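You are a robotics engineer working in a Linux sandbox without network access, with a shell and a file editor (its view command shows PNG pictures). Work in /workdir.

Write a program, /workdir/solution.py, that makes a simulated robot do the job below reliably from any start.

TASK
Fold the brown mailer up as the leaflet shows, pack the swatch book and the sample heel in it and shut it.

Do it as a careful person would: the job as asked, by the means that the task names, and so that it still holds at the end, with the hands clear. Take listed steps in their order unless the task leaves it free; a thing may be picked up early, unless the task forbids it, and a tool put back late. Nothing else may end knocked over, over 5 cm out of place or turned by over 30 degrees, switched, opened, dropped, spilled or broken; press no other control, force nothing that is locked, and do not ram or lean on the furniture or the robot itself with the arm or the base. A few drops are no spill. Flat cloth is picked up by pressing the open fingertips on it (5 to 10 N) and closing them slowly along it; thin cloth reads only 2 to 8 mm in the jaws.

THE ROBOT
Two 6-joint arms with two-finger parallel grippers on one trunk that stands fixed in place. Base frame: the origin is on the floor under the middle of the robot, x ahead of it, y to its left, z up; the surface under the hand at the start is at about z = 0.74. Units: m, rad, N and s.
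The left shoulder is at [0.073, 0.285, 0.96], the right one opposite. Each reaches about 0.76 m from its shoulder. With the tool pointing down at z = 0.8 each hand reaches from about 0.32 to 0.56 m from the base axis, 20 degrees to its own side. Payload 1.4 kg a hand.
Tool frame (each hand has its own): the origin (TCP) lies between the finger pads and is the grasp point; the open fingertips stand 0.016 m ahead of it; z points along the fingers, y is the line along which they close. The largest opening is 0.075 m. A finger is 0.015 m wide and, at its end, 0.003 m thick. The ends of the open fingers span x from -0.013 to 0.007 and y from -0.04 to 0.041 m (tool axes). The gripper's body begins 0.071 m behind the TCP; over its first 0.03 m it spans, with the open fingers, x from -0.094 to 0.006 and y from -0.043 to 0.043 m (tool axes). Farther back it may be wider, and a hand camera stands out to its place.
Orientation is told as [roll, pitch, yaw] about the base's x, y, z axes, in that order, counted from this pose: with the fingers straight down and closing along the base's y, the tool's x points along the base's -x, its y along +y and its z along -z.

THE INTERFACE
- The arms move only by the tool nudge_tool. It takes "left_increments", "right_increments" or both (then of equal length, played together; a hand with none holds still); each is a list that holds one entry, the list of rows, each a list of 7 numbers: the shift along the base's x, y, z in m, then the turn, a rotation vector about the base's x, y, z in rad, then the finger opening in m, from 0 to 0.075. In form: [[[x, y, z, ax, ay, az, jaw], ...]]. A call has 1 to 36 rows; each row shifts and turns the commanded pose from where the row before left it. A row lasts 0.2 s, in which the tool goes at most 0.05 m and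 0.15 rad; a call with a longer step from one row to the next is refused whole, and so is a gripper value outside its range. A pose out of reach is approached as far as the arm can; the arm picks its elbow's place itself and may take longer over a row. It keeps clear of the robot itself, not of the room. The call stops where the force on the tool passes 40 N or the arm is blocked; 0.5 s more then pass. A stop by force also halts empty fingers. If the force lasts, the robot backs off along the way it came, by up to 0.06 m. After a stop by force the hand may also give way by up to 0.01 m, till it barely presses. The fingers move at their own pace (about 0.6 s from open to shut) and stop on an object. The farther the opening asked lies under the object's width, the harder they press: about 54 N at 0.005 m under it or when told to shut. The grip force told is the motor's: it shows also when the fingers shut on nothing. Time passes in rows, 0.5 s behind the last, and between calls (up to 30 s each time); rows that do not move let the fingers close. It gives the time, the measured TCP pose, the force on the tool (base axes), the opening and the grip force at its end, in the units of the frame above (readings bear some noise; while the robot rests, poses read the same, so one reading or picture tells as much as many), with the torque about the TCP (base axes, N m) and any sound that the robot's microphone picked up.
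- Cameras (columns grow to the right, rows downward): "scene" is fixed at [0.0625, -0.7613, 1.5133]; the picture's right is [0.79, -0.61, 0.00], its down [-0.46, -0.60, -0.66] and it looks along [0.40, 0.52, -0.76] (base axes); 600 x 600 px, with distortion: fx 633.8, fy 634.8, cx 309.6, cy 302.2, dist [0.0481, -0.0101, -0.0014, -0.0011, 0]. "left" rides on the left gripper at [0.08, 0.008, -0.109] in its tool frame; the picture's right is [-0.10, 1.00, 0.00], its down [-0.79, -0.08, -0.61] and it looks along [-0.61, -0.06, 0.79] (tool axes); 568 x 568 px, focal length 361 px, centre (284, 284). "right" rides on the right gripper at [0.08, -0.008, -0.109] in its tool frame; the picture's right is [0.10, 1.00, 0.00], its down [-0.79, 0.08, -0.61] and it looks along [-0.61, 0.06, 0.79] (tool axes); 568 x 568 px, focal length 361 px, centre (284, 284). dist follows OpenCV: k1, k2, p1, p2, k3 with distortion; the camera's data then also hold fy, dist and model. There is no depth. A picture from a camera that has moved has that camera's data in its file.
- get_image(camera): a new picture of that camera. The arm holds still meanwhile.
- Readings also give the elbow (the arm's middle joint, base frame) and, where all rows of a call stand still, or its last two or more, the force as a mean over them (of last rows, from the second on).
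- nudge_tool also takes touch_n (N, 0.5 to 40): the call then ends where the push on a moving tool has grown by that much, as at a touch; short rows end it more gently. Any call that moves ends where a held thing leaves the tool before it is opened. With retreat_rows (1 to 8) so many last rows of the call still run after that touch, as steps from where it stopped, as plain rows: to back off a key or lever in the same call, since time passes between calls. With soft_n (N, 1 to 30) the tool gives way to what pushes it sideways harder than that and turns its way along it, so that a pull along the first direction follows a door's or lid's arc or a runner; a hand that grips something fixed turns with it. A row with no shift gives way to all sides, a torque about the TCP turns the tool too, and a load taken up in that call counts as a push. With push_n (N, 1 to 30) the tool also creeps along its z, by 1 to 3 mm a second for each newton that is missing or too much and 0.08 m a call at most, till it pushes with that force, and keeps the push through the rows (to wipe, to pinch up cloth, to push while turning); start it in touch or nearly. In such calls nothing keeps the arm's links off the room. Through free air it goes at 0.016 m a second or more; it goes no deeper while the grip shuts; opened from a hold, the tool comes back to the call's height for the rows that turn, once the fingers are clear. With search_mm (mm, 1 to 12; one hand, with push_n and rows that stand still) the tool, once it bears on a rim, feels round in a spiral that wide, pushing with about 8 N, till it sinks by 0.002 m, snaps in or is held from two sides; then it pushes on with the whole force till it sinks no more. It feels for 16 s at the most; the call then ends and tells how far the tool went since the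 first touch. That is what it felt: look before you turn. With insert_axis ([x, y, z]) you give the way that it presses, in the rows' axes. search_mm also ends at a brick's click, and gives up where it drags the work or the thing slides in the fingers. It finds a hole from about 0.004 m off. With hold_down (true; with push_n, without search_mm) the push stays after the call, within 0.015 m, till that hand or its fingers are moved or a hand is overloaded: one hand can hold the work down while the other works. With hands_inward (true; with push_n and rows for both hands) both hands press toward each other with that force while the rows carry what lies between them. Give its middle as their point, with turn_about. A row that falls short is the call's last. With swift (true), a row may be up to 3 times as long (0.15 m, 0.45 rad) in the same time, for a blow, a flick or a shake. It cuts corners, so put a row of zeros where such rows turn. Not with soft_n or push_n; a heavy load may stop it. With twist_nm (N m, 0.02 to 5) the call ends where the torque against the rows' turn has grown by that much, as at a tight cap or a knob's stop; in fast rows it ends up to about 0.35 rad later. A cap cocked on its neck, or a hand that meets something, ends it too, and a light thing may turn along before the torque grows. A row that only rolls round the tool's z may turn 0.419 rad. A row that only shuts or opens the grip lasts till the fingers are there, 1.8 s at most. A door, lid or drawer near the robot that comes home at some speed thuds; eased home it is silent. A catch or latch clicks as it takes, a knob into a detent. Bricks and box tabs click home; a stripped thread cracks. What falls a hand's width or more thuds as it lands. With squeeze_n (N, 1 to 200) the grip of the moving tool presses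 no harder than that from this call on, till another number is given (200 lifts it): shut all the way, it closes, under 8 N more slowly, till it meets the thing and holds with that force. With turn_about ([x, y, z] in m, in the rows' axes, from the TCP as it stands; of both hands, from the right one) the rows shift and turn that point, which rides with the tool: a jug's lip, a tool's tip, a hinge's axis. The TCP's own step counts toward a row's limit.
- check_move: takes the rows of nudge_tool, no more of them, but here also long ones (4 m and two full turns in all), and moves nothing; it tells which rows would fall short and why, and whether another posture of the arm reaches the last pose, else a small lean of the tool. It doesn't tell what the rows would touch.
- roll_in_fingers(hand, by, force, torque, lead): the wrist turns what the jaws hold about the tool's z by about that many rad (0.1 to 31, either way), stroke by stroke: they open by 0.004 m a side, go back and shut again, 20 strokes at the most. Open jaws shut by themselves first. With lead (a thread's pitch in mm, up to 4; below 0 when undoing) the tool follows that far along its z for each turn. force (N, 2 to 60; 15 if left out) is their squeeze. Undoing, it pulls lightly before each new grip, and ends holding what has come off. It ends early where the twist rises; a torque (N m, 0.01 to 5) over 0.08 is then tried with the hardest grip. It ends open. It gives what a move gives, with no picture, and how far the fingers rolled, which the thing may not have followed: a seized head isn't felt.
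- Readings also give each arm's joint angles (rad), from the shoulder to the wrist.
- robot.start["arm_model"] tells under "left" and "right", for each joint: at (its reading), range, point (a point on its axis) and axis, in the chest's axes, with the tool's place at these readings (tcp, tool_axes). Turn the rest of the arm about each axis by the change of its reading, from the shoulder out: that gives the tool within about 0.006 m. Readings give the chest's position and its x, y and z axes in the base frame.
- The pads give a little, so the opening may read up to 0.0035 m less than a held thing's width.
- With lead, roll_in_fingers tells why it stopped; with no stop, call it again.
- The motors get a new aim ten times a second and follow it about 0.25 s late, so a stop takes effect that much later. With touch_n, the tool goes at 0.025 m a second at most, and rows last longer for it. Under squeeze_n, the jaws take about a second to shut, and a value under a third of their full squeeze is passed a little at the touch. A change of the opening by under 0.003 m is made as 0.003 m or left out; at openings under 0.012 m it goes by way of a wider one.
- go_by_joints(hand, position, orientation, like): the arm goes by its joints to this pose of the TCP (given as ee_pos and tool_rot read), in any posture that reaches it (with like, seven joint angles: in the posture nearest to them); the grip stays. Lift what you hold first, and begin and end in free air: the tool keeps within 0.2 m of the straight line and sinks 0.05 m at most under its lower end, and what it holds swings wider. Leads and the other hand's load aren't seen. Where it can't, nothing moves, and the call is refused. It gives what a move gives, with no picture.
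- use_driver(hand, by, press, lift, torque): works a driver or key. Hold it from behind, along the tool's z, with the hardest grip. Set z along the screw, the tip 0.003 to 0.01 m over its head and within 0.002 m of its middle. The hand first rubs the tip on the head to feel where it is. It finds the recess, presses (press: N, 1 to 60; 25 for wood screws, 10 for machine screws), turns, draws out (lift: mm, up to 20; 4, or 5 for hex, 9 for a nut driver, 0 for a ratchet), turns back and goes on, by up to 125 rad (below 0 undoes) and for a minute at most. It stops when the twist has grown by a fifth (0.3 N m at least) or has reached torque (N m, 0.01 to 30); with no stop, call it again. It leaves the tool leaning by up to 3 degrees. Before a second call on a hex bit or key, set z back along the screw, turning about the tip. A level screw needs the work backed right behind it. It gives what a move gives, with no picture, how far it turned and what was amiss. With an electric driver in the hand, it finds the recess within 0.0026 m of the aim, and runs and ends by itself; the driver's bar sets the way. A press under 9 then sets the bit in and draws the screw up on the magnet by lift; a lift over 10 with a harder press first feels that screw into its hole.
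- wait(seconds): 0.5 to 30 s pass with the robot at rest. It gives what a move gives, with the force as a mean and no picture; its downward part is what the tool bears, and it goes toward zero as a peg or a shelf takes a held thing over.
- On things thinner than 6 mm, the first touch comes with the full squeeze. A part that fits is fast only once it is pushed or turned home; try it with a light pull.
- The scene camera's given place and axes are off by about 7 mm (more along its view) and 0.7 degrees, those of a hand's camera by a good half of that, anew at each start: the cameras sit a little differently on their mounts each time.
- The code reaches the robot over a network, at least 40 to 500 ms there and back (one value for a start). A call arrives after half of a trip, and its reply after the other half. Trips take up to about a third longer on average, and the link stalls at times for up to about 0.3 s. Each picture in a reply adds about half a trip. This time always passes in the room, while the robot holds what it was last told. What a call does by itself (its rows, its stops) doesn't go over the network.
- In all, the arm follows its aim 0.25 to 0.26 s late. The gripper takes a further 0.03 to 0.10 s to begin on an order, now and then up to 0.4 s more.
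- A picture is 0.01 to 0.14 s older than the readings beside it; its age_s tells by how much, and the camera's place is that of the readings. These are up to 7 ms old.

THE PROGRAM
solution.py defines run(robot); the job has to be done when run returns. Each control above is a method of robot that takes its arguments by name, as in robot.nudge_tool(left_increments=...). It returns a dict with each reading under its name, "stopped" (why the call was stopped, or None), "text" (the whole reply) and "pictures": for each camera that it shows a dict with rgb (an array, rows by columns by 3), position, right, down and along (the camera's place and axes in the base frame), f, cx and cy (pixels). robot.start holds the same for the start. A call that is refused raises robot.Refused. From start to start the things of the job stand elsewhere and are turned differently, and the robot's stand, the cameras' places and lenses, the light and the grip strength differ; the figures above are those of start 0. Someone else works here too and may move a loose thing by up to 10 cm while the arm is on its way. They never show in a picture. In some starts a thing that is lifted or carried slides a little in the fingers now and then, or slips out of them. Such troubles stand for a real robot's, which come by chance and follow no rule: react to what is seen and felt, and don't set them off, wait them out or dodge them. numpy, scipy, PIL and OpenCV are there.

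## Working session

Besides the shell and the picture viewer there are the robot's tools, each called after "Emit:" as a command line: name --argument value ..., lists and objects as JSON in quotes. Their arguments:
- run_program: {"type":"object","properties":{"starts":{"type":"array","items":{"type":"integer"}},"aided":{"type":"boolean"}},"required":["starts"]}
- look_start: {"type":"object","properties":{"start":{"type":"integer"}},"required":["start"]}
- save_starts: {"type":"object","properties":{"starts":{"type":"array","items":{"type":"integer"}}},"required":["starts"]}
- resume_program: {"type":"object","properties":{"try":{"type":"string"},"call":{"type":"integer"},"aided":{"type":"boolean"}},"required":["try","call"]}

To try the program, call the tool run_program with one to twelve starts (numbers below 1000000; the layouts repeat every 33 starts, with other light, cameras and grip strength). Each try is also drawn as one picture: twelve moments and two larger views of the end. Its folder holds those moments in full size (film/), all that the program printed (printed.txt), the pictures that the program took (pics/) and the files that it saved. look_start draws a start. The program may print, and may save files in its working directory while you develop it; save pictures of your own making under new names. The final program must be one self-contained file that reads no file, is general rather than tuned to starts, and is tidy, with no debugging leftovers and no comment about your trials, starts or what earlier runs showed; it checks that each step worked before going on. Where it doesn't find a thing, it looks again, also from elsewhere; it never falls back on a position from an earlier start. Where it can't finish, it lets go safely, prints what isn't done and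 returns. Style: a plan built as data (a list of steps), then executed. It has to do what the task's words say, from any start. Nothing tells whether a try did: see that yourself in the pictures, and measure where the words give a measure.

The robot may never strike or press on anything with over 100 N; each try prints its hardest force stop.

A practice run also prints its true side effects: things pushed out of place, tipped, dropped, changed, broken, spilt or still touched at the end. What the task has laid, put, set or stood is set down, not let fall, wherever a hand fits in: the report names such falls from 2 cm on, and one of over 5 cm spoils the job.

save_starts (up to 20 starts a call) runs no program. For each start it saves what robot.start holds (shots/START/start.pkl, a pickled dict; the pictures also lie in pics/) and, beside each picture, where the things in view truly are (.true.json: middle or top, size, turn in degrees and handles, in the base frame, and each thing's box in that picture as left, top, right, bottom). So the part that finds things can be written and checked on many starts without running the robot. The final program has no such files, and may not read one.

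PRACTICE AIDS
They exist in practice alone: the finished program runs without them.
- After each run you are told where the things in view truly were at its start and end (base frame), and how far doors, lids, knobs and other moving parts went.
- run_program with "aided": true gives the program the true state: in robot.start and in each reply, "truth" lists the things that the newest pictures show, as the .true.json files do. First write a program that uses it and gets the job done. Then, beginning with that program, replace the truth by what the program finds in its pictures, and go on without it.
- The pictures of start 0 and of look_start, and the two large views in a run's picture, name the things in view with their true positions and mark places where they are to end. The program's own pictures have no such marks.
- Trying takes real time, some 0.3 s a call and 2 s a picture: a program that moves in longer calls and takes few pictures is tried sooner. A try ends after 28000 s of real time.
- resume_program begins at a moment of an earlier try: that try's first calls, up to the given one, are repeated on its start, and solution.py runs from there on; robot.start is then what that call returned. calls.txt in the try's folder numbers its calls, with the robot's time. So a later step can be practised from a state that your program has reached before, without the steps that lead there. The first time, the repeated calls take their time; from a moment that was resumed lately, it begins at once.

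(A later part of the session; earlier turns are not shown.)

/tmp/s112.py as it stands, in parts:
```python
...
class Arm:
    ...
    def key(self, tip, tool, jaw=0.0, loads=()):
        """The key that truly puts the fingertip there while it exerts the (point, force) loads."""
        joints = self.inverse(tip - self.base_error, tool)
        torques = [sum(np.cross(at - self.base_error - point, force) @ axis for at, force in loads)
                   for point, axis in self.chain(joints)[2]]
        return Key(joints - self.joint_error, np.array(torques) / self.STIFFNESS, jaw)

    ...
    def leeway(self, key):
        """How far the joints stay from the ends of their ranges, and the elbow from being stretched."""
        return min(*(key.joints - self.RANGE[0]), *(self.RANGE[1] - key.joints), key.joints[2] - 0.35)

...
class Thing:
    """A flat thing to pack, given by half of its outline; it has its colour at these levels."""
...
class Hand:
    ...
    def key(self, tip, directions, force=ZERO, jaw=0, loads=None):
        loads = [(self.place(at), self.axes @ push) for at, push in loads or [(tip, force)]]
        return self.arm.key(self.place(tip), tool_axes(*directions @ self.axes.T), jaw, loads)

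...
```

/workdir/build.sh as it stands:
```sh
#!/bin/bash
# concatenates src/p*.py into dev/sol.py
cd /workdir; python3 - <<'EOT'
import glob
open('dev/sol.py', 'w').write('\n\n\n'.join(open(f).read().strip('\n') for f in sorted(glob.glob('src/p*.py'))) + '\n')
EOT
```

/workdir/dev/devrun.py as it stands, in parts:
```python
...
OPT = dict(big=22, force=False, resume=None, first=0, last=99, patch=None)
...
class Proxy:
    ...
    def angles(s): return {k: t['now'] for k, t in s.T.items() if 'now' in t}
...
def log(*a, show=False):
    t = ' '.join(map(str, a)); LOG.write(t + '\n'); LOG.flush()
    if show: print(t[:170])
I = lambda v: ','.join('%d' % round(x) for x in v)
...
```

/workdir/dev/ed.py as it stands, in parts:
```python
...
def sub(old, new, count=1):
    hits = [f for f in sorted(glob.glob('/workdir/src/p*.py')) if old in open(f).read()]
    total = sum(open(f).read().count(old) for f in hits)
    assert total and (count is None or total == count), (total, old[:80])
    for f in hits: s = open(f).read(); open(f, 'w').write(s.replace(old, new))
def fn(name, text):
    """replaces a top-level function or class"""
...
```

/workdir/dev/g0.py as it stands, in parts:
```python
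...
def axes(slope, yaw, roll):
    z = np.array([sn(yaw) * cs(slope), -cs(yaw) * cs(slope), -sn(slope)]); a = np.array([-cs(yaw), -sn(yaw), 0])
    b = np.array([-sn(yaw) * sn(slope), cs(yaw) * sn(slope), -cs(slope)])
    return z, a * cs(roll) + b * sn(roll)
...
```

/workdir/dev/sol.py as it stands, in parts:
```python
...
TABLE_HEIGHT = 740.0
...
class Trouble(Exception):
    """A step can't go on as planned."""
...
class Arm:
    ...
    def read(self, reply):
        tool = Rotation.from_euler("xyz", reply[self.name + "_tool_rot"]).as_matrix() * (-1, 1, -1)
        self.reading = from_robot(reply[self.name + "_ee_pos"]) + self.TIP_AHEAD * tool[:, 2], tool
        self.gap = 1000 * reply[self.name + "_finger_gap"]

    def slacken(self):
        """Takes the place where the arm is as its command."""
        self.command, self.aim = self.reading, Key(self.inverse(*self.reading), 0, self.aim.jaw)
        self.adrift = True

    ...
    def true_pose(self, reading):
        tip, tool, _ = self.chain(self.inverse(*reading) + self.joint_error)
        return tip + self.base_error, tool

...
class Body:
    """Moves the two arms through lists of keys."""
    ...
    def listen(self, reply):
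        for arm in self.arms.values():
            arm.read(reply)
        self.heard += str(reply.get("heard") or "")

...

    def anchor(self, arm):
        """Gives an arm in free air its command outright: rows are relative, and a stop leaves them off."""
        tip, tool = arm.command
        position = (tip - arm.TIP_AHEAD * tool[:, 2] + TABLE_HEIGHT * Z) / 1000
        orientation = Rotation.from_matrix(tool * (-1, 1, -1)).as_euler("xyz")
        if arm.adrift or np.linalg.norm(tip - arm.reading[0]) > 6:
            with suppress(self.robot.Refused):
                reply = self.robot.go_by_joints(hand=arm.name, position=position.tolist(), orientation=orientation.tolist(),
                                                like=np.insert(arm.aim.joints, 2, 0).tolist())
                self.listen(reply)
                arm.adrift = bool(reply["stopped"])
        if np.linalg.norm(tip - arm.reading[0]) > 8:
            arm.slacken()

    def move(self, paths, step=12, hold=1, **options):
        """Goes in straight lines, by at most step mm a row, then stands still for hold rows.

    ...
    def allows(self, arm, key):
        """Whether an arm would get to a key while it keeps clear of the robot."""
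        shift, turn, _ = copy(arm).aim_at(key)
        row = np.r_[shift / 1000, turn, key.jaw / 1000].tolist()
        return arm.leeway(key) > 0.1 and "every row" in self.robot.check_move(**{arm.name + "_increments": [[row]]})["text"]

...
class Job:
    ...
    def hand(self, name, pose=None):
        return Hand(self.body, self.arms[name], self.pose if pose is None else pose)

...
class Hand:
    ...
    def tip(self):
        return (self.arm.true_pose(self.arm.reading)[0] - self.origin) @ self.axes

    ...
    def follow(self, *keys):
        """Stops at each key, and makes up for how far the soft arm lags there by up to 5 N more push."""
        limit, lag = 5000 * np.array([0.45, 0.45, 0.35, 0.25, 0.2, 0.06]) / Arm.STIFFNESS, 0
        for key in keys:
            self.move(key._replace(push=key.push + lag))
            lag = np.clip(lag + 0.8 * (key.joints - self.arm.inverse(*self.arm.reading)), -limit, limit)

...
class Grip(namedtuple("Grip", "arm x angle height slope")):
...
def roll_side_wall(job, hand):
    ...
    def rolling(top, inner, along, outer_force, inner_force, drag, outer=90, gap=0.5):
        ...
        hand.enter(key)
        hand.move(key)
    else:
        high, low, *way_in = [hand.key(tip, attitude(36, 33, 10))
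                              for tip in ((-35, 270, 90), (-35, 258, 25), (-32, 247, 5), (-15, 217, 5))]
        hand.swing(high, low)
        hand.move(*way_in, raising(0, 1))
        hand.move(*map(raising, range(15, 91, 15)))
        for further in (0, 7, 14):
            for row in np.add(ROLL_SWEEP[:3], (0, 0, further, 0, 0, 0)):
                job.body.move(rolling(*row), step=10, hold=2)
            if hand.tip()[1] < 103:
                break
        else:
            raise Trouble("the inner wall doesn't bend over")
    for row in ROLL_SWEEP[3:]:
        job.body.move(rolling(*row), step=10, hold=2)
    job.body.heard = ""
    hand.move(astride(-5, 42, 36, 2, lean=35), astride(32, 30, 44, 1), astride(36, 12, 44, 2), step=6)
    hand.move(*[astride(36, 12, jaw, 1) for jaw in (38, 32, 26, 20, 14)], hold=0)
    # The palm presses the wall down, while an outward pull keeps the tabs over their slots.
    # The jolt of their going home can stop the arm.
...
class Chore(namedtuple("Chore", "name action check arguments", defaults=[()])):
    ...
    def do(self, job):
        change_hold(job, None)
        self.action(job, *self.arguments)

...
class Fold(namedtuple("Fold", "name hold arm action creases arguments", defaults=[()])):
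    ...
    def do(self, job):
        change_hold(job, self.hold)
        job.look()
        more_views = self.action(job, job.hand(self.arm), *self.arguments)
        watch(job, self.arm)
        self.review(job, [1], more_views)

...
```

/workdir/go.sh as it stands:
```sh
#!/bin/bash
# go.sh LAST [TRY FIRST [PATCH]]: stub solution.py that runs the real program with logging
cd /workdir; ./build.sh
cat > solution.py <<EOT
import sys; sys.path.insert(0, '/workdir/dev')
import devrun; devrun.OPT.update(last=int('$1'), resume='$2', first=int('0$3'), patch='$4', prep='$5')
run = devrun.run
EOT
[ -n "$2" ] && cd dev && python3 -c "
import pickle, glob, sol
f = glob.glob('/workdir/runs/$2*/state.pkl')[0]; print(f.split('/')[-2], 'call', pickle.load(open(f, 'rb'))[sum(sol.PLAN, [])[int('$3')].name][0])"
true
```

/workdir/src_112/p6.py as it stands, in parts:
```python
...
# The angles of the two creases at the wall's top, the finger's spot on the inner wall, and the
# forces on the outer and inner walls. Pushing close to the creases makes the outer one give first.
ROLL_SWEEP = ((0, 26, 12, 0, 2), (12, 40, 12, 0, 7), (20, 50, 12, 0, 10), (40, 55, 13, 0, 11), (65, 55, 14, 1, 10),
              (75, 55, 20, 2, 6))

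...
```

```bash
cd /workdir; sed -n 1,75p src/p2.py; sed -n 60,116p src/p3.py
```

```text
# -------------------------------------------------------------------------------------- mailer

# The flat blank, seen from the middle of its base: u runs toward the lid, v to the left.
Panel = namedtuple("Panel", "parent hinge axis corners")
CARD = 3.0


def both_sides(half):
    return half + [(u, -v) for u, v in reversed(half)]


def blank_panels():
    def panel(parent, hinge, axis, outline):
        corners = np.array([[(u, v, z) for u, v in outline] for z in (0, CARD)], float)
        return Panel(parent, np.array([*hinge, CARD / 2]), axis, corners)

    def both_ends(half):
        return half + [(-u, v) for u, v in reversed(half)]

    panels = {
        "base": panel(None, (0, 0), ZERO, both_sides([(-64, 103.5), (64, 103.5)])),
        "front": panel("base", (-64, 0), Y, both_sides([(-127, 99.4), (-64, 99.4)])),
        "back": panel("base", (64, 0), -Y, both_sides([(64, 99.4), (127.4, 99.4)])),
        "lid": panel("back", (127.4, 0), -Y, both_sides([(127.4, 92.6), (251.5, 92.6)])),
        "flap": panel("lid", (251.5, 0), -Y, both_sides([(251.5, 87.5), (290.2, 87.5), (301.4, 81.2), (307.6, 70)])),
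    }
    ear = [(67.5, 99.4), (125, 99.4), (122.6, 134.4), (108.9, 159.7), (71, 159.7), (67.5, 156.5)]
    wing = [(127.5, 92.6), (244.4, 92.6), (225.5, 145.9), (181.7, 145.9), (161.6, 134.4), (144.7, 121.5), (135.1, 110)]
    inner = [(61.3, 173.1), (58.5, 233.7), (46.9, 233.7), (43.8, 236.5), (23.4, 236.5), (20.3, 233.7)]
    for side, sign in (("left_", 1), ("right_", -1)):
        for name, parent, outline in (
                ("front_ear", "front", [(-u, v) for u, v in ear]),
                ("back_ear", "back", ear),
                ("outer", "base", both_ends([(65.5, 103.5), (65.5, 166.6)])),
                ("top", side + "outer", both_ends([(61.5, 166.6), (61.3, 173.1)])),
                ("inner", side + "top", both_ends(inner)),
                ("wing", "lid", wing)):
            outline = [(u, sign * v) for u, v in outline]
            panels[side + name] = panel(parent, outline[0], sign * X, outline)
    return panels


def outline_samples(corners):
    """Points along the edges of both faces of a panel, each with a close neighbour."""
    pairs = []
    for start, end in zip(corners.reshape(-1, 3), np.roll(corners, -1, 1).reshape(-1, 3)):
        length = np.linalg.norm(end - start)
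        pairs.append(start + (end - start) * (np.arange(1, length, 2)[:, None, None] + [[0], [0.1]]) / length)
    return np.concatenate(pairs)


def hangs_on(name, crease):
    return name == crease or (name is not None and hangs_on(PANELS[name].parent, crease))


PANELS = blank_panels()
FIRST_CORNERS = np.cumsum([0] + [panel.corners.size // 3 for panel in PANELS.values()])
SAMPLES = {name: outline_samples(panel.corners) for name, panel in PANELS.items()}
MOVED_BY = np.repeat([[hangs_on(name, crease) for crease in PANELS] for name in PANELS],
                     [len(points) for points in SAMPLES.values()], 0)


def panel_frames(pose, angles):
    """For each panel the turn and shift that take it from the flat blank to where it is."""
    frames = {None: (heading(pose[2]), placed(ZERO, pose))}
    for name, panel in PANELS.items():
        turn, shift = frames[panel.parent]
        fold = rotation(np.radians(angles.get(name, 0)) * panel.axis)
        frames[name] = turn @ fold, turn @ (panel.hinge - fold @ panel.hinge) + shift
    del frames[None]
    return frames


def panel_corners(pose, angles):
    return np.concatenate([PANELS[name].corners.reshape(-1, 3) @ turn.T + shift
    def view_from(self, arm, spin, eye, target):
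        """A hand's view from a place on its own side, with its camera spun out from the robot's side."""
        key = arm.view_key(np.multiply(eye, (1, arm.side, 1)), target, (-cos(spin), arm.side * sin(spin), 0))
        self.body.swing({arm: [key]}, hold=1)
        return self.view(arm.name)

    def views(self):
        return [self.view(name) for name, arm in self.arms.items() if arm.watching] + [self.view("scene")]

    def note_free(self, views):
        for view in views:
            self.free |= view.sees("table", CELLS) > 0

    def note_covered(self, outline):
        """Counts the table under one of the job's own things as free."""
        mask = np.zeros(self.free.shape, np.uint8)
        cv2.fillPoly(mask, [np.rint((outline - CELLS[0, 0])[:, 1::-1] / CELL).astype(np.int32)], 1)
        self.free |= cv2.dilate(mask, np.ones((3, 3), np.uint8)) > 0

    def blocked(self, points):
        """How many of these points are not over free table."""
        return np.sum(~pixels(self.free, (points - CELLS[0, 0])[:, 1::-1] / CELL))

    def look(self, expected=(), shares=(1,), more_views=None):
        """Sees anew where the mailer is and how it is folded; gives how far it has moved.

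        Creases that were worked on may have gone any of these shares of the way to their expected angles.
        """
        views, expected = self.views() + (more_views or []), dict(expected)
        guesses = [{name: angle + share * (expected.get(name, angle) - angle) for name, angle in self.angles.items()}
                   for share in shares]

        def best_fit(pose, *rivals):
            fits = [fit_mailer(views, pose, angles, expected) for angles in guesses]
            return max([*rivals, *fits], key=lambda fit: fit.agreement)

        fit = best_fit(self.pose)
        for bare, reach, turn in ((0.02, 120, 40), (0.1, 320, 180)):
            if fit.bare > bare:
                fit = best_fit(search_pose(views, guesses[0], self.pose, reach, turn), fit)
        if fit.bare > 0.2:
            raise Trouble("the mailer doesn't look as it should")
        moved = apart(fit.pose, self.pose)
        self.pose, self.angles = np.r_[fit.pose[:2], wrapped(fit.pose[2])], fit.angles
        # Of the two close creases at a side wall's top only the sum can be seen.
        for top, inner in (("left_top", "left_inner"), ("right_top", "right_inner")):
            both = self.angles[top] + self.angles[inner]
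            self.angles[top] = np.interp(both, (50, 180), (0, 90))
            self.angles[inner] = both - self.angles[top]
        return moved


def apart(pose, other):
    """About how far the walls move between two poses of the mailer."""
    return np.linalg.norm(np.subtract(pose, other) * (1, 1, 2))
```

```bash
cd /workdir; cp src_112/p6.py src/p6.py; cat dev/ed.py; python3 - <<'EOT'
import sys; sys.path.insert(0,'dev')
s=open('src/p6.py').read()
s=s.replace('''ROLL_SWEEP = ((0, 26, 12, 0, 2), (12, 40, 12, 0, 7), (20, 50, 12, 0, 10), (40, 55, 13, 0, 11), (65, 55, 14, 1, 10),
              (75, 55, 20, 2, 6))''','''ROLL_TOUCH = (4, 26, 4, 0, 2.5)
ROLL_BREAK = ((8, 32, 4, 0, 9), (14, 34, 4, 0, 15), (35, 38, 6, 0, 14))
ROLL_SWEEP = ((50, 48, 10, 0, 12), (65, 55, 14, 1, 10), (75, 55, 20, 2, 6))''')
s=s.replace('''        for further in (0, 7, 14):
            for row in np.add(ROLL_SWEEP[:3], (0, 0, further, 0, 0)):
                job.body.move(rolling(*row), step=10, hold=2)
            if hand.tip()[1] < 103:
                break
    for row in ROLL_SWEEP[3:]:''','''        for further in np.outer((0, 6, 12, 20), (0, 0, 1, 0, 0)):
            hand.follow(*3 * rolling(*ROLL_TOUCH + further)[hand.arm])
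            for row in ROLL_BREAK + further:
                job.body.move(rolling(*row), step=10, hold=2)
            if hand.tip()[1] < 103:
                break
        else:
            raise Trouble("the inner wall doesn't bend over")
    for row in ROLL_SWEEP:''')
open('src/p6.py','w').write(s)
EOT
cat > dev/y2.py <<'EOT'
"""patch: logs the second fingertip in the roll; stops after the first attempt"""
import sol, devrun, inspect
from sol import *
_roll = sol.roll_side_wall
def roll(job, hand):
    P = job.body.robot; s = hand.arm.name; _move = Body.move; out = []
    def move(b, paths, **o):
        try: _move(b, paths, **o)
        finally:
            A = P.angles(); tool = hand.axes.T @ hand.arm.true_pose(hand.arm.reading)[1]; y = tool[:, 1] * np.sign(tool[2, 1] - tool[1, 1]); t = hand.tip() + y * hand.arm.gap / 2
            out.append('%d/%d/%d@%s;%s' % (A[s + '_outer'], A[s + '_top'], A[s + '_inner'], devrun.I(t[1:]), devrun.I(hand.tip()[1:])))
    Body.move = move
    try: return _roll(job, hand)
    except Trouble as t:
        if ONCE: devrun.log('TROUBLE', t, show=True); raise SystemExit
        raise
    finally: Body.move = _move; devrun.log('ROLL', ' '.join(out[1:]))
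ONCE = bool(devrun.OPT['resume'])
for st in sol.PLAN:
    for k, x in enumerate(st):
        if x.action is sol.roll_side_wall: st[k] = x._replace(action=roll)
EOT
./go.sh 19 113_start151 16 y2
```

```text
import glob
def sub(old, new, count=1):
    hits = [f for f in sorted(glob.glob('/workdir/src/p*.py')) if old in open(f).read()]
    total = sum(open(f).read().count(old) for f in hits)
    assert total and (count is None or total == count), (total, old[:80])
    for f in hits: s = open(f).read(); open(f, 'w').write(s.replace(old, new))
def fn(name, text):
    """replaces a top-level function or class"""
    import ast
    for f in sorted(glob.glob('/workdir/src/p*.py')):
        s = open(f).read(); L = s.split('\n'); body = ast.parse(s).body
        for part in name.split('.'):
            node = next((n for n in body if getattr(n, 'name', None) == part or isinstance(n, ast.Assign) and getattr(n.targets[0], 'id', None) == part), None)
            body = getattr(node, 'body', [])
        if node: L[node.lineno - 1:node.end_lineno + (0 if text else 2 - ('.' in name))] = text.strip('\n').split('\n') if text else []; open(f, 'w').write('\n'.join(L)); return
    raise KeyError(name)
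113_start151 call 307
```

Emit:
resume_program --try "112_start151" --call 303 --aided true

```text
start 151: the program ran to its end; ended at 897 s after 86 calls; force stops 0; side effects: mailer front is still touched; picture: runs/120_start151/film.png
truly, at the start (base frame, m): brown mailer middle [0.401, -0.176, 0.741], turned -75.0 degrees; swatch book middle [0.409, 0.17, 0.748], turned 119.0 degrees; brown mailer inside top [0.404, -0.175, 0.743], turned -75.0 degrees; sample heel middle [0.443, -0.542, 0.748], turned 12.0 degrees; brown mailer left front ear middle [0.276, -0.076, 0.741], turned to -0.0 degrees (shut 90.0, open 0.0); brown mailer left inner wall middle [0.348, 0.021, 0.741], turned to 0.0 degrees (shut 90.0, open 0.0); brown mailer left wall top middle [0.357, -0.012, 0.741], turned to 0.0 degrees (shut 90.0, open 0.0); brown mailer left outer wall middle [0.366, -0.045, 0.741], turned to 0.0 degrees (shut 90.0, open 0.0); brown mailer left back ear middle [0.458, -0.027, 0.741], turned to 0.0 degrees (shut 90.0, open 0.0); brown mailer front wall middle [0.309, -0.2, 0.741], turned to 0.0 degrees (shut 90.0, open 0.0); brown mailer back wall middle [0.493, -0.151, 0.741], turned to -0.0 degrees (shut 90.0, open 0.0); brown mailer left lid wing middle [0.555, -0.015, 0.741], turned to 0.0 degrees (shut 90.0, open 0.0); brown mailer right front ear middle [0.343, -0.324, 0.741], turned to -0.0 degrees (shut 90.0, open 0.0); brown mailer right inner wall middle [0.454, -0.373, 0.741], turned to 0.0 degrees (shut 90.0, open 0.0); brown mailer lid middle [0.584, -0.127, 0.741], turned to 0.0 degrees (shut 90.0, open 0.0); brown mailer right wall top middle [0.445, -0.34, 0.741], turned to 0.0 degrees (shut 90.0, open 0.0)
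truly, at the end (base frame, m): brown mailer middle [0.485, 0.008, 0.742], turned -87.0 degrees; brown mailer inside top [0.489, 0.008, 0.743], turned -87.0 degrees; brown mailer front wall middle [0.421, 0.005, 0.773], turned to 89.3 degrees (shut 90.0, open 0.0); brown mailer left inner wall middle [0.48, 0.105, 0.774], turned to 89.6 degrees (shut 90.0, open 0.0); brown mailer left outer wall middle [0.479, 0.112, 0.773], turned to 89.6 degrees (shut 90.0, open 0.0); brown mailer left wall top middle [0.48, 0.108, 0.805], turned to 89.7 degrees (shut 90.0, open 0.0); brown mailer left back ear middle [0.515, 0.11, 0.772], turned to 89.6 degrees (shut 90.0, open 0.0); brown mailer back wall middle [0.549, 0.012, 0.773], turned to 89.3 degrees (shut 90.0, open 0.0); brown mailer left lid wing middle [0.545, 0.127, 0.868], turned to 0.1 degrees (shut 90.0, open 0.0); brown mailer lid middle [0.551, 0.012, 0.867], turned to -0.5 degrees (shut 90.0, open 0.0); brown mailer right inner wall middle [0.49, -0.088, 0.773], turned to 88.2 degrees (shut 90.0, open 0.0); brown mailer right wall top middle [0.49, -0.092, 0.804], turned to 91.2 degrees (shut 90.0, open 0.0); brown mailer right outer wall middle [0.49, -0.095, 0.773], turned to 89.6 degrees (shut 90.0, open 0.0); brown mailer right back ear middle [0.526, -0.09, 0.772], turned to 89.6 degrees (shut 90.0, open 0.0); brown mailer tuck flap middle [0.552, 0.012, 0.957], turned to 2.7 degrees (shut 90.0, open 0.0); brown mailer right lid wing middle [0.561, -0.103, 0.868], turned to -8.8 degrees (shut 90.0, open 0.0)
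truly, parts that move: brown mailer left front ear turns from 90 (shut) to 0 (open) degrees: -0 at the start, -0 to 92.9 on the way, 89.5 at the end; brown mailer left inner wall turns from 90 (shut) to 0 (open) degrees: 0 at the start, 0 to 108.6 on the way, 89.6 at the end; brown mailer left wall top turns from 90 (shut) to 0 (open) degrees: 0 at the start, 0 to 98.6 on the way, 89.7 at the end; brown mailer left outer wall turns from 90 (shut) to 0 (open) degrees: 0 at the start, 0 to 90.5 on the way, 89.6 at the end; brown mailer left back ear turns from 90 (shut) to 0 (open) degrees: 0 at the start, 0 to 91.4 on the way, 89.6 at the end; brown mailer front wall turns from 90 (shut) to 0 (open) degrees: 0 at the start, 0 to 89.5 on the way, 89.3 at the end; brown mailer back wall turns from 90 (shut) to 0 (open) degrees: -0 at the start, -0 to 89.3 on the way, 89.3 at the end; brown mailer left lid wing turns from 90 (shut) to 0 (open) degrees: 0 at the start, 0 to 0.1 on the way, 0.1 at the end
  STOP stopped in row 5 (right hand): the held thing left the tool; the commanded pose is now the measured one
END #393 back=89 flap=3 front=89 lbe=90 lfe=90 li=90 lo=90 lt=90 rbe=90 rfe=90 ri=88 ro=90 rt=91 rw=-9
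```

```bash
cd /workdir; grep "ROLL\|HEARD\|LOOK\|STOP" runs/120*/log.txt | cut -c1-500
```

```text
 #309 LOOK0 d-11,-5,-1 lfe=87(93) rw=34(25) lfe=93 li=20 lbe=86 front=88 back=84 rfe=91 rbe=88 rw=25 flap=3 @466,7,1 book=418,359,748,-160,0 heel=443,-542,748,12,0
  HEARD click, click
ROLL 1/3/29@216,18;216,18 86/6/31@88,120;96,102 89/3/27@98,91;105,77 90/4/27@102,80;109,67 90/4/27@102,80;109,66 90/9/33@99,78;106,65 90/17/43@95,75;102,61 90/27/44@95,71;101,59 85/78/43@98,60;107,50 88/95/43@96,56;107,50 88/96/38@90,56;102,53 90/98/48@63,16;86,17 89/71/101@91,17;98,17 89/71/108@97,17;101,17 89/71/108@101,9;105,9 89/90/89@101,8;107,8 89/89/89@78,99;93,99 89/89/89@220,156;233,151
 #331 LOOK1 d-11,-5,-1 lo=89(90) lt=90(90) li=90(90) 
 #339 LOOK2 d-8,-4,0  
 #345 LOOK3 d-8,-4,-1  
 #351 LOOK4 d-8,-3,0 rw=-8(-9) 
 #353 LOOK5 d-9,-3,0  
 #367 LOOK6 d-9,-3,0 rt=0(5) ri=23(17) 
 #369 LOOK7 d-9,-3,0 rt=0(5) ri=24(17) 
  STOP stopped in row 5 (right hand): the held thing left the tool; the commanded pose is now the measured one
  HEARD click, click
ROLL 2/8/21@213,15;213,15 88/8/20@88,114;96,96 90/10/22@97,85;103,72 90/10/22@102,81;109,68 90/10/21@101,79;108,65 90/14/23@98,78;105,65 90/26/29@95,74;101,61 90/34/29@95,71;102,58 89/98/27@96,59;105,49 89/98/32@94,58;105,52 88/98/32@86,56;98,53 88/98/49@62,17;83,17 89/70/104@90,17;97,17 89/74/105@95,18;99,18 89/75/105@99,7;103,7 89/91/88@98,6;104,6 89/91/88@78,93;93,93 89/91/88@220,154;232,149
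 #393 LOOK8 d-8,-3,0 ro=89(90) rt=90(91) ri=90(88) 
```

```bash
cd /workdir; cat src/p5.py
```

```text
# ---------------------------------------------------------------------------------- making room

# Each view is (spin of the camera, its place on the arm's own side).
BLANK_VIEWS = ((130, (380, 60, 330)), (120, (470, 310, 240)), (100, (280, 330, 310)), (90, (400, 150, 240)),
               (-20, (280, 260, 230)), (-50, (270, -50, 240)), (-60, (360, -40, 240)), (-70, (290, 40, 240)))
# These also give the place on the table that the camera looks at.
TABLE_VIEWS = ((0, (215, 200, 340), (455, 200)), (0, (310, 200, 335), (600, 200)), (0, (280, 340, 340), (580, 340)),
               (0, (210, 470, 340), (460, 470)), (45, (195, 490, 320), (445, 190)), (100, (320, 380, 300), (215, 150)))


def stand_aside(job, *names):
    hands = [job.hand(name, ZERO) for name in names]
    job.body.swing({hand.arm: [hand.key((270, 450, 250), attitude(90))] for hand in hands}, hold=1)


def table_views(job, arm):
    return [job.view_from(arm, spin, eye, (x, arm.side * y, 0)) for spin, eye, (x, y) in TABLE_VIEWS]


def mailer_view(job, arm):
    return job.view_from(arm, 90, (min(job.pose[0], 465) - 70, 160, 350), placed(ZERO, job.pose))


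def survey(job):
    """Finds the flat blank, calibrates the arms and cameras on it and maps the table."""
    stand_aside(job, *job.arms)
    before = job.view("scene")
    watch(job, *job.arms)
    pose = search_pose([before] + job.views(), {}, np.array([400.0, -60, 0]), 240, 180)
    stand_aside(job, "right")
    shots, others = {}, {}
    for name, arm in job.arms.items():
        shots[arm] = [job.view_from(arm, *view, placed((60, 0, 0), pose)) for view in BLANK_VIEWS]
        others[arm] = table_views(job, arm)
        stand_aside(job, name)
    scene = job.view("scene")
    watch(job, *job.arms)
    if apart(*[search_pose([view], {}, pose, 120, 40) for view in (before, scene)]) > 20:
        raise Trouble("the blank has been moved meanwhile")
    job.pose, misfits = calibrate(shots, search_pose(sum(shots.values(), [])[::3], {}, pose, 120, 40))
    if np.sum(misfits > 12) > 4:
        raise Trouble("the views of the blank don't agree")
    locate_camera(scene, job.pose)
    job.scene_camera, views = (scene.eye, scene.axes), [scene]
    for arm in shots:
        for view in shots[arm] + others[arm]:
            view.eye, view.axes = arm.true_camera(*view.as_read)
            views.append(view)
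    job.note_free(views)
    for outline in by_panel(panel_corners(job.pose, {})):
        job.note_covered(outline[:len(outline) // 2])
    for thing in (BOOK, HEEL):
        find(job, thing, sum(others.values(), []), ZERO)


def surveyed(job):
    return len(job.places) == 2


def find(job, thing, views, expected):
    """Notes where a thing lies; where these views don't show it, the hands look over the table."""
    def view_sets():
        yield views
        for arm in sorted(job.arms.values(), key=lambda arm: -arm.side * expected[1]):
            watch(job, *job.arms)
            more = table_views(job, arm) + [mailer_view(job, arm)]
            watch(job, arm.name)
            yield more

    size, share = (5, 0.85) if thing in job.places else (17, 0.45)
    room = cv2.blur(job.free.astype(float), (size, size)) > share
    for some in view_sets():
        place = sighting(thing, some, room, expected)
        if place is not None:
            job.places[thing] = place
            job.note_covered(placed(thing.outline(5), place))
            return
    raise Trouble(f"the {thing.name} is nowhere to be seen")


WIDEST_GRASP = 66


def grasp(hand, height, jaw=0, lean=30, u=0):
    return hand.key((u, 0, 7 + height), attitude(90 - lean, 90, 90), jaw=jaw)


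def best_grasp(job, thing, leans, spare=12):
    """The hand, turned as the thing is, and the first of these leans that takes it with room to spare."""
    place = job.places[thing]
    turns = (0, 180) if thing.length > WIDEST_GRASP else (0, 90, 180, 270)
    hands = {turn: job.hand("left" if place[1] > 0 else "right", place + (0, 0, turn)) for turn in turns}
    turns = sorted(turns, key=lambda turn: abs(grasp(hands[turn], 0).joints[5]) + turn % 180 / 150)
    for lean, hand in product(leans, map(hands.get, turns)):
        if all(job.body.allows(hand.arm, grasp(hand, height, 75, lean, -spare)) for height in (0, 80)):
            return hand, lean
    return None


def straddle(job, name, pose, lean):
    """Lowers open fingers round a thing, and tries a little aside when one comes down on its top."""
    for aside in (0, 6, -6, 11, -11):
        hand = job.hand(name, (*placed(aside * Y, pose)[:2], pose[2]))
        hand.follow(grasp(hand, 30, 75, lean), grasp(hand, 0, 75, lean))
        if hand.tip()[2] < Thing.HEIGHT - 4:
            return hand
        hand.move(grasp(hand, 30, 75, lean), hold=0)
    raise Trouble("the fingers don't get down to the table")


def pick_up(job, thing, leans):
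    """Takes a thing by its sides and lifts it a little; gives the hand and its lean."""
    for _ in range(5):
        place, choice = job.places[thing], best_grasp(job, thing, leans)
        if not choice:
            raise Trouble(f"the {thing.name} is out of reach")
        hand, lean = choice
        hand.swing(grasp(hand, 80, 75, lean))
        hand.move(grasp(hand, 55, 75, lean, -10), step=20)
        find(job, thing, [job.view(hand.arm.name)], place)
        shift = job.places[thing] - place
        if np.hypot(*shift[:2]) < 15 and abs(wrapped(shift[2], 180)) < 20 and not hand.arm.watching:
            hand = straddle(job, hand.arm.name, hand.pose + (*shift[:2], wrapped(shift[2], 180)), lean)
            hand.move(grasp(hand, 0, 0, lean), hold=4, squeeze_n=25)
            hand.move(grasp(hand, 15, 0, lean))
            check_held(hand, thing)
            return hand, lean
        watch(job, *job.arms)
    raise Trouble(f"the {thing.name} doesn't stay where it is")


def check_held(hand, thing):
    if not thing.width - 8 < hand.arm.gap < min(thing.length + 6, WIDEST_GRASP + 4):
        raise Trouble(f"the {thing.name} isn't in the fingers")


def open_a_little(hand, key):
    opened = key._replace(jaw=hand.arm.gap + 10)
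    hand.move(opened, hold=3, squeeze_n=200)
    return opened


def beyond_work(place):
    """How far a place lies outside the room that the blank and the hands need."""
    return np.hypot(0.8 * max(place[0] - 400, 0), place[1]) - 345


def out_of_the_way(job, thing):
    return beyond_work(job.places[thing]) > 0


def free_spot(job, thing, arm, lean):
    """A place on the table, out of the way, where an arm can lay a thing and take it again."""
    def blocked(spot, *margins):
        return sum(job.blocked(placed(thing.outline(margin), spot)) for margin in margins)

    spots = grid(np.arange(370, 680, 20), arm.side * np.arange(280, 540, 20), [arm.side * 20]).reshape(-1, 3)
    spots = [spot for spot in spots if beyond_work(spot) > 12 and not blocked(spot, -20, -14)
             and all(arm.leeway(grasp(job.hand(arm.name, spot), 40, 0, way)) > 0.25 for way in (lean, 30))]
    if not spots:
        raise Trouble(f"there is no room for the {thing.name}")
    return min(spots, key=lambda spot: np.hypot(spot[0] - 430, abs(spot[1]) - 430) + 100 * blocked(spot, 0, 20, 40))


def set_aside(job, thing):
    hand, lean = pick_up(job, thing, (15, 0, 30, 45, -15))
    hand = job.hand(hand.arm.name, free_spot(job, thing, hand.arm, lean))
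    hand.move(grasp(hand, 15, 0, lean), step=25)
    check_held(hand, thing)
    hand.move(grasp(hand, 0, 0, lean), step=8, hold=2)
    hand.leave(open_a_little(hand, grasp(hand, 0, 0, lean)), distance=90)
    job.places[thing] = hand.pose
    find(job, thing, [job.view(hand.arm.name)], hand.pose)
    watch(job, hand.arm.name)


def roomy_pose(job, wanted):
    """The pose nearest to the wanted one at which the table has room for what lies flat of the mailer."""
    flat = 1.05 * FOOTPRINT[FOOTPRINT[:, 0] < (400 if job.angles["back"] < 20 else 230)]

    def cost(pose):
        points = placed(flat, pose)
        return 10 * job.blocked(points[points[:, 0] > pose[0] - 105]) + np.hypot(*(pose - wanted)[:2] * (1, 2))

    return min(wanted + grid(np.arange(-70, 31, 10), np.arange(-45, 46, 15), [0]).reshape(-1, 3), key=cost)


def lies_at(job, wanted):
    return apart(job.pose, roomy_pose(job, wanted)) < 15


def dragging(job, arm, start, way, part, height, force):
    """The key of a fingertip that drags the card, at a part of the way."""
    hand, ahead = job.hand(arm.name, start + part * way), job.hand(arm.name, start + (part + 0.01) * way)
    askew = abs(wrapped(job.pose[2] - start[2], 180)) > 25
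    tip = np.array([-15 if job.angles["back"] > 20 else 0, 115 if askew else 135, CARD + height])
    outward = (hand.place(tip) - arm.base) * (1, 1, 0)
    lean = np.interp(np.linalg.norm(outward), (260, 420, 620), (0.15, 0.35, 0.85))
    camera_side = np.interp(outward[0], (200, 360), (1.2, 0)) * arm.side * Y - unit(outward)
    directions = np.array([lean * unit(outward) - 0.1 * arm.side * Y - Z, camera_side]) @ hand.axes
    friction = 0.55 * (part > 0) * unit(ahead.place(tip) - hand.place(tip)) @ hand.axes
    return hand.key(tip, directions, force * (friction - Z))


def slide(job, wanted):
    """Slides and turns the mailer under two fingertips, a stretch at a time."""
    def keys(*stations):
        return {arm: [dragging(job, arm, start, way, *station) for station in stations] for arm in job.arms.values()}

    for _ in range(6):
        if lies_at(job, wanted):
            return
        turn = np.clip(wrapped(wanted[2] - job.pose[2]), -40, 40)
        start, way = np.r_[job.pose[:2], -turn / 2], roomy_pose(job, (*wanted[:2], job.pose[2] + turn)) - job.pose
        job.body.swing(keys((0, 90, 0), (0, 25, 0)))
        job.body.move(keys((0, 0, 0), (0, 0, 12)), step=7)
        job.body.move(keys(*[(part, 0, 12) for part in np.linspace(0.01, 1.1, 5)]))
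        job.body.move(keys((1.1, 0, 0), (1.1, 90, 0)), step=20, hold=0)
        watch(job, *job.arms)
        job.pose = job.pose + way
        job.look()
```

```bash
cd /workdir; python3 - <<'EOT'
import sys; sys.path.insert(0,'dev')
from ed import *
fn('Body.anchor', '''
    def anchor(self, arm):
        """Gives an arm in free air its command outright: rows are relative, and a stop leaves them off."""
        tip, tool = arm.command
        if arm.adrift or np.linalg.norm(tip - arm.reading[0]) > 6:
            with suppress(self.robot.Refused):
                reply = self.robot.go_by_joints(
                    hand=arm.name,
                    position=((tip - arm.TIP_AHEAD * tool[:, 2] + TABLE_HEIGHT * Z) / 1000).tolist(),
                    orientation=Rotation.from_matrix(tool * (-1, 1, -1)).as_euler("xyz").tolist(),
                    like=np.insert(arm.aim.joints, 2, 0).tolist())
                self.listen(reply)
                arm.adrift = bool(reply["stopped"])
        if np.linalg.norm(tip - arm.reading[0]) > 8:
            arm.slacken()
''')
sub('''# forces on the outer and inner walls. Pushing close to the creases makes the outer one give first.
''','''# forces on the outer and inner walls. The outer crease has to give first, so the finger pushes as
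# close to the creases as its force will do.
''')
EOT
./go.sh 99 "" "" y2; awk 'length>120' dev/sol.py; cd dev; timeout 500 python3 dry.py 5 15 19 | tail -20
```

```text
        return arm.leeway(key) > 0.1 and "every row" in self.robot.check_move(**{arm.name + "_increments": [[row]]})["text"]
HEEL = Thing("sample heel", "orange", [2, Thing.HEIGHT], [(-32, 3), (-29, 12), (-23, 20), (-12, 26), (0, 28), (32, 26.5)])Traceback (most recent call last):
  File "/workdir/dev/dry.py", line 72, in <module>
    if not step.done(job) or isinstance(step, Fold): step.do(job)
                                                     ~~~~~~~^^^^^
  File "/workdir/dev/sol.py", line 1483, in do
    self.action(job, *self.arguments)
    ~~~~~~~~~~~^^^^^^^^^^^^^^^^^^^^^^
  File "/workdir/dev/dry.py", line 23, in fsurvey
    stand_aside(job, *job.arms); watch(job, *job.arms); stand_aside(job, 'right')
                                 ~~~~~^^^^^^^^^^^^^^^^
  File "/workdir/dev/sol.py", line 805, in watch
    job.body.anchor(hand.arm)
    ~~~~~~~~~~~~~~~^^^^^^^^^^
  File "/workdir/dev/sol.py", line 212, in anchor
    reply = self.robot.go_by_joints(
            ^^^^^^^^^^^^^^^^^^^^^^^
AttributeError: 'Fake' object has no attribute 'go_by_joints'
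```

```bash
cd /workdir; python3 - <<'EOT'
import sys; sys.path.insert(0,'dev')
from ed import *
sub('''        row = np.r_[shift / 1000, turn, key.jaw / 1000].tolist()
        return arm.leeway(key) > 0.1 and "every row" in self.robot.check_move(**{arm.name + "_increments": [[row]]})["text"]''',
'''        rows = {arm.name + "_increments": [[np.r_[shift / 1000, turn, key.jaw / 1000].tolist()]]}
        return arm.leeway(key) > 0.1 and "every row" in self.robot.check_move(**rows)["text"]''')
sub('''HEEL = Thing("sample heel", "orange", [2, Thing.HEIGHT], [(-32, 3),''', '''HEEL = Thing("sample heel", "orange", [2, Thing.HEIGHT],
             [(-32, 3),''')
EOT
./go.sh 99 "" "" y2; grep -n "class Fake" -A6 dev/dry.py | cut -c1-200; sed -i 's/^class Fake.*/&\n    def go_by_joints(s, **k): raise s.Refused()/' dev/dry.py; cd dev; timeout 500 python3 dry.py 5 15 19 | tail -20 | cut -c1-200
```

```text
11:class Fake:
12-    start = st
13-    class Refused(Exception): pass
14-job = Job(Fake()); body = job.body; ON = [True]
15-def send(s, rows, options):
16-    for a in rows: a.reading = a.chain(a.aim.joints)[:2]; a.gap = a.aim.jaw or (2.2 if {'take', 'pinch_flap', 'break_crease', 'crease_wing'} & {f.function for f in inspect.stack(0)} else 50)
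17-    return None, None
    take 858  r j5:lid=3 r j5:flap=2
    pry_up 1131  l body:wingL=8
16 roll the left side wall over
    roll_side_wall 1315  l body:fearL=2 l arm:front=7 ARMS=15
    roll_side_wall 1316  l body:fearL=2 l arm:front=7 l arm:fearL=8 ARMS=16
    roll_side_wall 1321  l body:fearL=2 l arm:front=7 l arm:fearL=8
    roll_side_wall 1322  l body:fearL=2 l arm:front=7 l arm:fearL=8
    roll_side_wall 1323  l body:fearL=2 l arm:front=7 l arm:fearL=8
    roll_side_wall 1327  l body:fearL=2
17 bend the right lid wing back
18 pry the right inner wall up
    pry_up 1131  r body:wingR=9
19 roll the right side wall over
    roll_side_wall 1307  ARMS=20
    roll_side_wall 1315  r body:fearR=2 r arm:front=7 ARMS=13
    roll_side_wall 1316  r body:fearR=2 r arm:front=7 r arm:fearR=8 ARMS=13
    roll_side_wall 1321  r body:fearR=2 r arm:front=7 r arm:fearR=8
    roll_side_wall 1322  r body:fearR=2 r arm:front=7 r arm:fearR=8
    roll_side_wall 1323  r body:fearR=2 r arm:front=7 r arm:fearR=8
    roll_side_wall 1327  r body:fearR=2
```

```bash
cd /workdir/dev; cp ../solution_112.py sol.py; timeout 500 python3 dry.py 5 15 19 | grep ARMS | cut -c1-200; cd ..; ./go.sh 99 "" "" y2; cat solution.py
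```

```text
    roll_side_wall 1289  l body:fearL=2 l arm:front=7 ARMS=15
    roll_side_wall 1290  l body:fearL=2 l arm:front=7 l arm:fearL=8 ARMS=16
    roll_side_wall 1289  r body:fearR=2 r arm:front=7 ARMS=13
    roll_side_wall 1290  r body:fearR=2 r arm:front=7 r arm:fearR=8 ARMS=13
import sys; sys.path.insert(0, '/workdir/dev')
import devrun; devrun.OPT.update(last=int('99'), resume='', first=int('0'), patch='y2', prep='')
run = devrun.run
```

Emit:
run_program --starts '[21,31,106,109,103,23,7,149,143,151]' --aided true

```text
start 21: the program ran to its end; ended at 1142 s after 599 calls; force stops 0; side effects: none; picture: runs/121_start21/film.png
truly, at the start (base frame, m): brown mailer middle [0.474, -0.17, 0.741], turned -1.0 degrees; swatch book middle [0.416, 0.236, 0.748], turned 35.0 degrees; brown mailer inside top [0.474, -0.166, 0.743], turned -1.0 degrees; sample heel middle [0.412, -0.467, 0.748], turned -31.0 degrees; brown mailer left lid wing middle [0.362, 0.023, 0.741], turned to 0.0 degrees (shut 90.0, open 0.0); brown mailer left back ear middle [0.347, -0.073, 0.741], turned to 0.0 degrees (shut 90.0, open 0.0); brown mailer left inner wall middle [0.27, -0.166, 0.741], turned to 0.0 degrees (shut 90.0, open 0.0); brown mailer lid middle [0.478, 0.019, 0.741], turned to 0.0 degrees (shut 90.0, open 0.0); brown mailer left wall top middle [0.304, -0.167, 0.741], turned to 0.0 degrees (shut 90.0, open 0.0); brown mailer tuck flap middle [0.479, 0.11, 0.741], turned to -0.0 degrees (shut 90.0, open 0.0); brown mailer left outer wall middle [0.339, -0.167, 0.741], turned to -0.0 degrees (shut 90.0, open 0.0); brown mailer back wall middle [0.476, -0.074, 0.741], turned to -0.0 degrees (shut 90.0, open 0.0); brown mailer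 left front ear middle [0.344, -0.262, 0.741], turned to -0.0 degrees (shut 90.0, open 0.0); brown mailer right lid wing middle [0.593, 0.018, 0.741], turned to 0.0 degrees (shut 90.0, open 0.0); brown mailer right back ear middle [0.604, -0.078, 0.741], turned to 0.0 degrees (shut 90.0, open 0.0); brown mailer front wall middle [0.472, -0.265, 0.741], turned to 0.0 degrees (shut 90.0, open 0.0)
truly, at the end (base frame, m): brown mailer right wall top middle [0.419, -0.103, 0.804], turned to 91.4 degrees (shut 90.0, open 0.0); brown mailer left wall top middle [0.416, 0.097, 0.804], turned to 91.3 degrees (shut 90.0, open 0.0); brown mailer right outer wall middle [0.419, -0.107, 0.773], turned to 89.6 degrees (shut 90.0, open 0.0); brown mailer right lid wing middle [0.419, -0.095, 0.779], turned to 89.1 degrees (shut 90.0, open 0.0); brown mailer left outer wall middle [0.416, 0.1, 0.773], turned to 89.6 degrees (shut 90.0, open 0.0); brown mailer left lid wing middle [0.416, 0.089, 0.779], turned to 89.0 degrees (shut 90.0, open 0.0); brown mailer left inner wall middle [0.416, 0.093, 0.773], turned to 88.0 degrees (shut 90.0, open 0.0); brown mailer lid middle [0.418, -0.003, 0.802], turned to 90.9 degrees (shut 90.0, open 0.0); brown mailer front wall middle [0.353, -0.004, 0.773], turned to 89.2 degrees (shut 90.0, open 0.0); brown mailer tuck flap middle [0.356, -0.004, 0.772], turned to 88.7 degrees (shut 90.0, open 0.0); brown mailer back wall middle [0.481, -0.002, 0.773], turned to 91.2 degrees (shut 90.0, open 0.0); orange t-shirt middle [0.683, 0.393, 0.784], its own corners (two of the hem, then the upper outer ends) [[0.675, 0.487, 0.744], [0.702, 0.383, 0.742], [0.554, 0.474, 0.752], [0.742, 0.462, 0.741]], the middle of its top edge [0.651, 0.283,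 0.744], 12% lying open
truly, parts that move: brown mailer left lid wing turns from 90 (shut) to 0 (open) degrees: 0 at the start, 0 to 142.5 on the way, 89 at the end; brown mailer left back ear turns from 90 (shut) to 0 (open) degrees: 0 at the start, -68.4 to 148.8 on the way, 89.6 at the end; brown mailer left inner wall turns from 90 (shut) to 0 (open) degrees: 0 at the start, 0 to 109.3 on the way, 88 at the end; brown mailer lid turns from 90 (shut) to 0 (open) degrees: 0 at the start, -10.7 to 90.9 on the way, 90.9 at the end; brown mailer left wall top turns from 90 (shut) to 0 (open) degrees: 0 at the start, 0 to 99.5 on the way, 91.3 at the end; brown mailer tuck flap turns from 90 (shut) to 0 (open) degrees: -0 at the start, -0 to 127.7 on the way, 88.7 at the end; brown mailer left outer wall turns from 90 (shut) to 0 (open) degrees: -0 at the start, -0.1 to 90.5 on the way, 89.6 at the end; brown mailer back wall turns from 90 (shut) to 0 (open) degrees: -0 at the start, -0.3 to 159.1 on the way, 91.2 at the end
  STOP stopped in row 3 (right hand): the held thing left the tool; the commanded pose is now the measured one
DONE
END #599 back=91 flap=89 front=89 lbe=90 lfe=90 li=88 lo=90 lt=91 lw=89 lid=91 rbe=90 rfe=90 ri=88 ro=90 rt=91 rw=89

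start 31: the program ran to its end; ended at 1079 s after 587 calls; force stops 1, the hardest at 42 N; side effects: none; picture: runs/121_start31/film.png
truly, at the start (base frame, m): brown mailer middle [0.447, -0.149, 0.741], turned -121.0 degrees; swatch book middle [0.454, 0.182, 0.748], turned 172.0 degrees; brown mailer inside top [0.451, -0.151, 0.743], turned -121.0 degrees; sample heel middle [0.445, -0.501, 0.748], turned -12.0 degrees; brown mailer right front ear middle [0.301, -0.211, 0.741], turned to -0.0 degrees (shut 90.0, open 0.0); brown mailer right wall top middle [0.36, -0.295, 0.741], turned to 0.0 degrees (shut 90.0, open 0.0); brown mailer right outer wall middle [0.378, -0.265, 0.741], turned to 0.0 degrees (shut 90.0, open 0.0); brown mailer right inner wall middle [0.343, -0.324, 0.741], turned to 0.0 degrees (shut 90.0, open 0.0); brown mailer front wall middle [0.365, -0.1, 0.741], turned to 0.0 degrees (shut 90.0, open 0.0); brown mailer right back ear middle [0.463, -0.307, 0.741], turned to 0.0 degrees (shut 90.0, open 0.0); brown mailer back wall middle [0.529, -0.198, 0.741], turned to -0.0 degrees (shut 90.0, open 0.0); brown mailer right lid wing middle [0.552, -0.345, 0.741], turned to 0.0 degrees (shut 90.0, open 0.0); brown mailer left front ear middle [0.432, 0.01, 0.741], turned to -0.0 degrees (shut 90.0, open 0.0); brown mailer left outer wall middle [0.516, -0.033, 0.741], turned to 0.0 degrees (shut 90.0, open 0.0); brown mailer lid middle [0.61, -0.245, 0.741], turned to 0.0 degrees (shut 90.0, open 0.0); brown mailer left back ear middle [0.594, -0.086, 0.741], turned to 0.0 degrees (shut 90.0, open 0.0)
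truly, at the end (base frame, m): brown mailer right wall top middle [0.416, -0.109, 0.804], turned to 92.7 degrees (shut 90.0, open 0.0); brown mailer left wall top middle [0.42, 0.092, 0.804], turned to 90.5 degrees (shut 90.0, open 0.0); brown mailer right outer wall middle [0.416, -0.112, 0.773], turned to 89.6 degrees (shut 90.0, open 0.0); brown mailer right lid wing middle [0.416, -0.101, 0.779], turned to 89.0 degrees (shut 90.0, open 0.0); brown mailer left outer wall middle [0.42, 0.095, 0.773], turned to 89.6 degrees (shut 90.0, open 0.0); brown mailer left lid wing middle [0.419, 0.084, 0.779], turned to 89.1 degrees (shut 90.0, open 0.0); brown mailer left inner wall middle [0.42, 0.088, 0.773], turned to 88.9 degrees (shut 90.0, open 0.0); brown mailer lid middle [0.418, -0.008, 0.802], turned to 90.9 degrees (shut 90.0, open 0.0); brown mailer front wall middle [0.353, -0.007, 0.773], turned to 89.2 degrees (shut 90.0, open 0.0); brown mailer back wall middle [0.481, -0.009, 0.773], turned to 91.2 degrees (shut 90.0, open 0.0); orange t-shirt middle [0.733, 0.343, 0.784], its own corners (two of the hem, then the upper outer ends) [[0.725, 0.437, 0.744], [0.752, 0.333, 0.742], [0.604, 0.424, 0.752], [0.792, 0.412, 0.741]], the middle of its top edge [0.701, 0.233, 0.744], 12% lying open
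truly, parts that move: brown mailer right front ear turns from 90 (shut) to 0 (open) degrees: -0 at the start, -4.2 to 159.6 on the way, 89.6 at the end; brown mailer right wall top turns from 90 (shut) to 0 (open) degrees: 0 at the start, 0 to 99 on the way, 92.7 at the end; brown mailer right outer wall turns from 90 (shut) to 0 (open) degrees: 0 at the start, 0 to 90.7 on the way, 89.6 at the end; brown mailer right inner wall turns from 90 (shut) to 0 (open) degrees: 0 at the start, 0 to 108.2 on the way, 86.6 at the end; brown mailer front wall turns from 90 (shut) to 0 (open) degrees: 0 at the start, 0 to 136.7 on the way, 89.2 at the end; brown mailer right back ear turns from 90 (shut) to 0 (open) degrees: 0 at the start, -69.3 to 146.2 on the way, 89.6 at the end; brown mailer back wall turns from 90 (shut) to 0 (open) degrees: -0 at the start, -0.3 to 159.4 on the way, 91.2 at the end; brown mailer right lid wing turns from 90 (shut) to 0 (open) degrees: 0 at the start, -27.8 to 142.1 on the way, 89 at the end
  STOP stopped in row 4 (right hand): the held thing left the tool; the commanded pose is now the measured one
  STOP stopped in row 2 (right hand): the force on the tool passed its limit at 42 N (the readings are from after the stop); the commanded pose is now the measured one
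DONE
END #587 back=91 flap=89 front=89 lbe=90 lfe=90 li=89 lo=90 lt=90 lw=89 lid=91 rbe=90 rfe=90 ri=87 ro=90 rt=93 rw=89

start 106: the program ran to its end; ended at 1397 s after 635 calls; force stops 0; side effects: none; picture: runs/121_start106/film.png
truly, at the start (base frame, m): brown mailer middle [0.437, -0.184, 0.741], turned -98.0 degrees; swatch book middle [0.385, 0.15, 0.748], turned 1.0 degrees; brown mailer inside top [0.441, -0.185, 0.743], turned -98.0 degrees; sample heel middle [0.413, -0.53, 0.748], turned -20.0 degrees; brown mailer left front ear middle [0.361, -0.044, 0.741], turned to -0.0 degrees (shut 90.0, open 0.0); brown mailer front wall middle [0.342, -0.171, 0.741], turned to 0.0 degrees (shut 90.0, open 0.0); brown mailer left outer wall middle [0.455, -0.05, 0.741], turned to 0.0 degrees (shut 90.0, open 0.0); brown mailer left wall top middle [0.46, -0.016, 0.741], turned to 0.0 degrees (shut 90.0, open 0.0); brown mailer left inner wall middle [0.464, 0.018, 0.741], turned to 0.0 degrees (shut 90.0, open 0.0); brown mailer left back ear middle [0.548, -0.07, 0.741], turned to 0.0 degrees (shut 90.0, open 0.0); brown mailer right inner wall middle [0.409, -0.386, 0.741], turned to 0.0 degrees (shut 90.0, open 0.0); brown mailer right front ear middle [0.326, -0.299, 0.741], turned to -0.0 degrees (shut 90.0, open 0.0); brown mailer right wall top middle [0.414, -0.352, 0.741], turned to 0.0 degrees (shut 90.0, open 0.0); brown mailer back wall middle [0.531, -0.197, 0.741], turned to -0.0 degrees (shut 90.0, open 0.0); brown mailer right outer wall middle [0.418, -0.318, 0.741], turned to 0.0 degrees (shut 90.0, open 0.0); brown mailer left lid wing middle [0.641, -0.096, 0.741], turned to 0.0 degrees (shut 90.0, open 0.0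)
truly, at the end (base frame, m): brown mailer right wall top middle [0.414, -0.098, 0.804], turned to 91.0 degrees (shut 90.0, open 0.0); brown mailer left wall top middle [0.42, 0.102, 0.804], turned to 93.3 degrees (shut 90.0, open 0.0); brown mailer right outer wall middle [0.414, -0.102, 0.773], turned to 89.6 degrees (shut 90.0, open 0.0); brown mailer right lid wing middle [0.414, -0.091, 0.779], turned to 89.1 degrees (shut 90.0, open 0.0); brown mailer right inner wall middle [0.414, -0.095, 0.773], turned to 88.3 degrees (shut 90.0, open 0.0); brown mailer left outer wall middle [0.42, 0.105, 0.773], turned to 89.6 degrees (shut 90.0, open 0.0); brown mailer left lid wing middle [0.419, 0.094, 0.779], turned to 89.0 degrees (shut 90.0, open 0.0); brown mailer left inner wall middle [0.42, 0.098, 0.773], turned to 86.1 degrees (shut 90.0, open 0.0); brown mailer lid middle [0.417, 0.002, 0.802], turned to 90.9 degrees (shut 90.0, open 0.0); brown mailer front wall middle [0.352, 0.004, 0.773], turned to 89.2 degrees (shut 90.0, open 0.0); brown mailer back wall middle [0.48, 0.0, 0.773], turned to 91.2 degrees (shut 90.0, open 0.0); orange t-shirt middle [0.682, 0.294, 0.783], its own corners (two of the hem, then the upper outer ends) [[0.674, 0.387, 0.744], [0.702, 0.283, 0.742], [0.554, 0.374, 0.752], [0.742, 0.362, 0.741]], the middle of its top edge [0.651, 0.183, 0.744], 12% lying open
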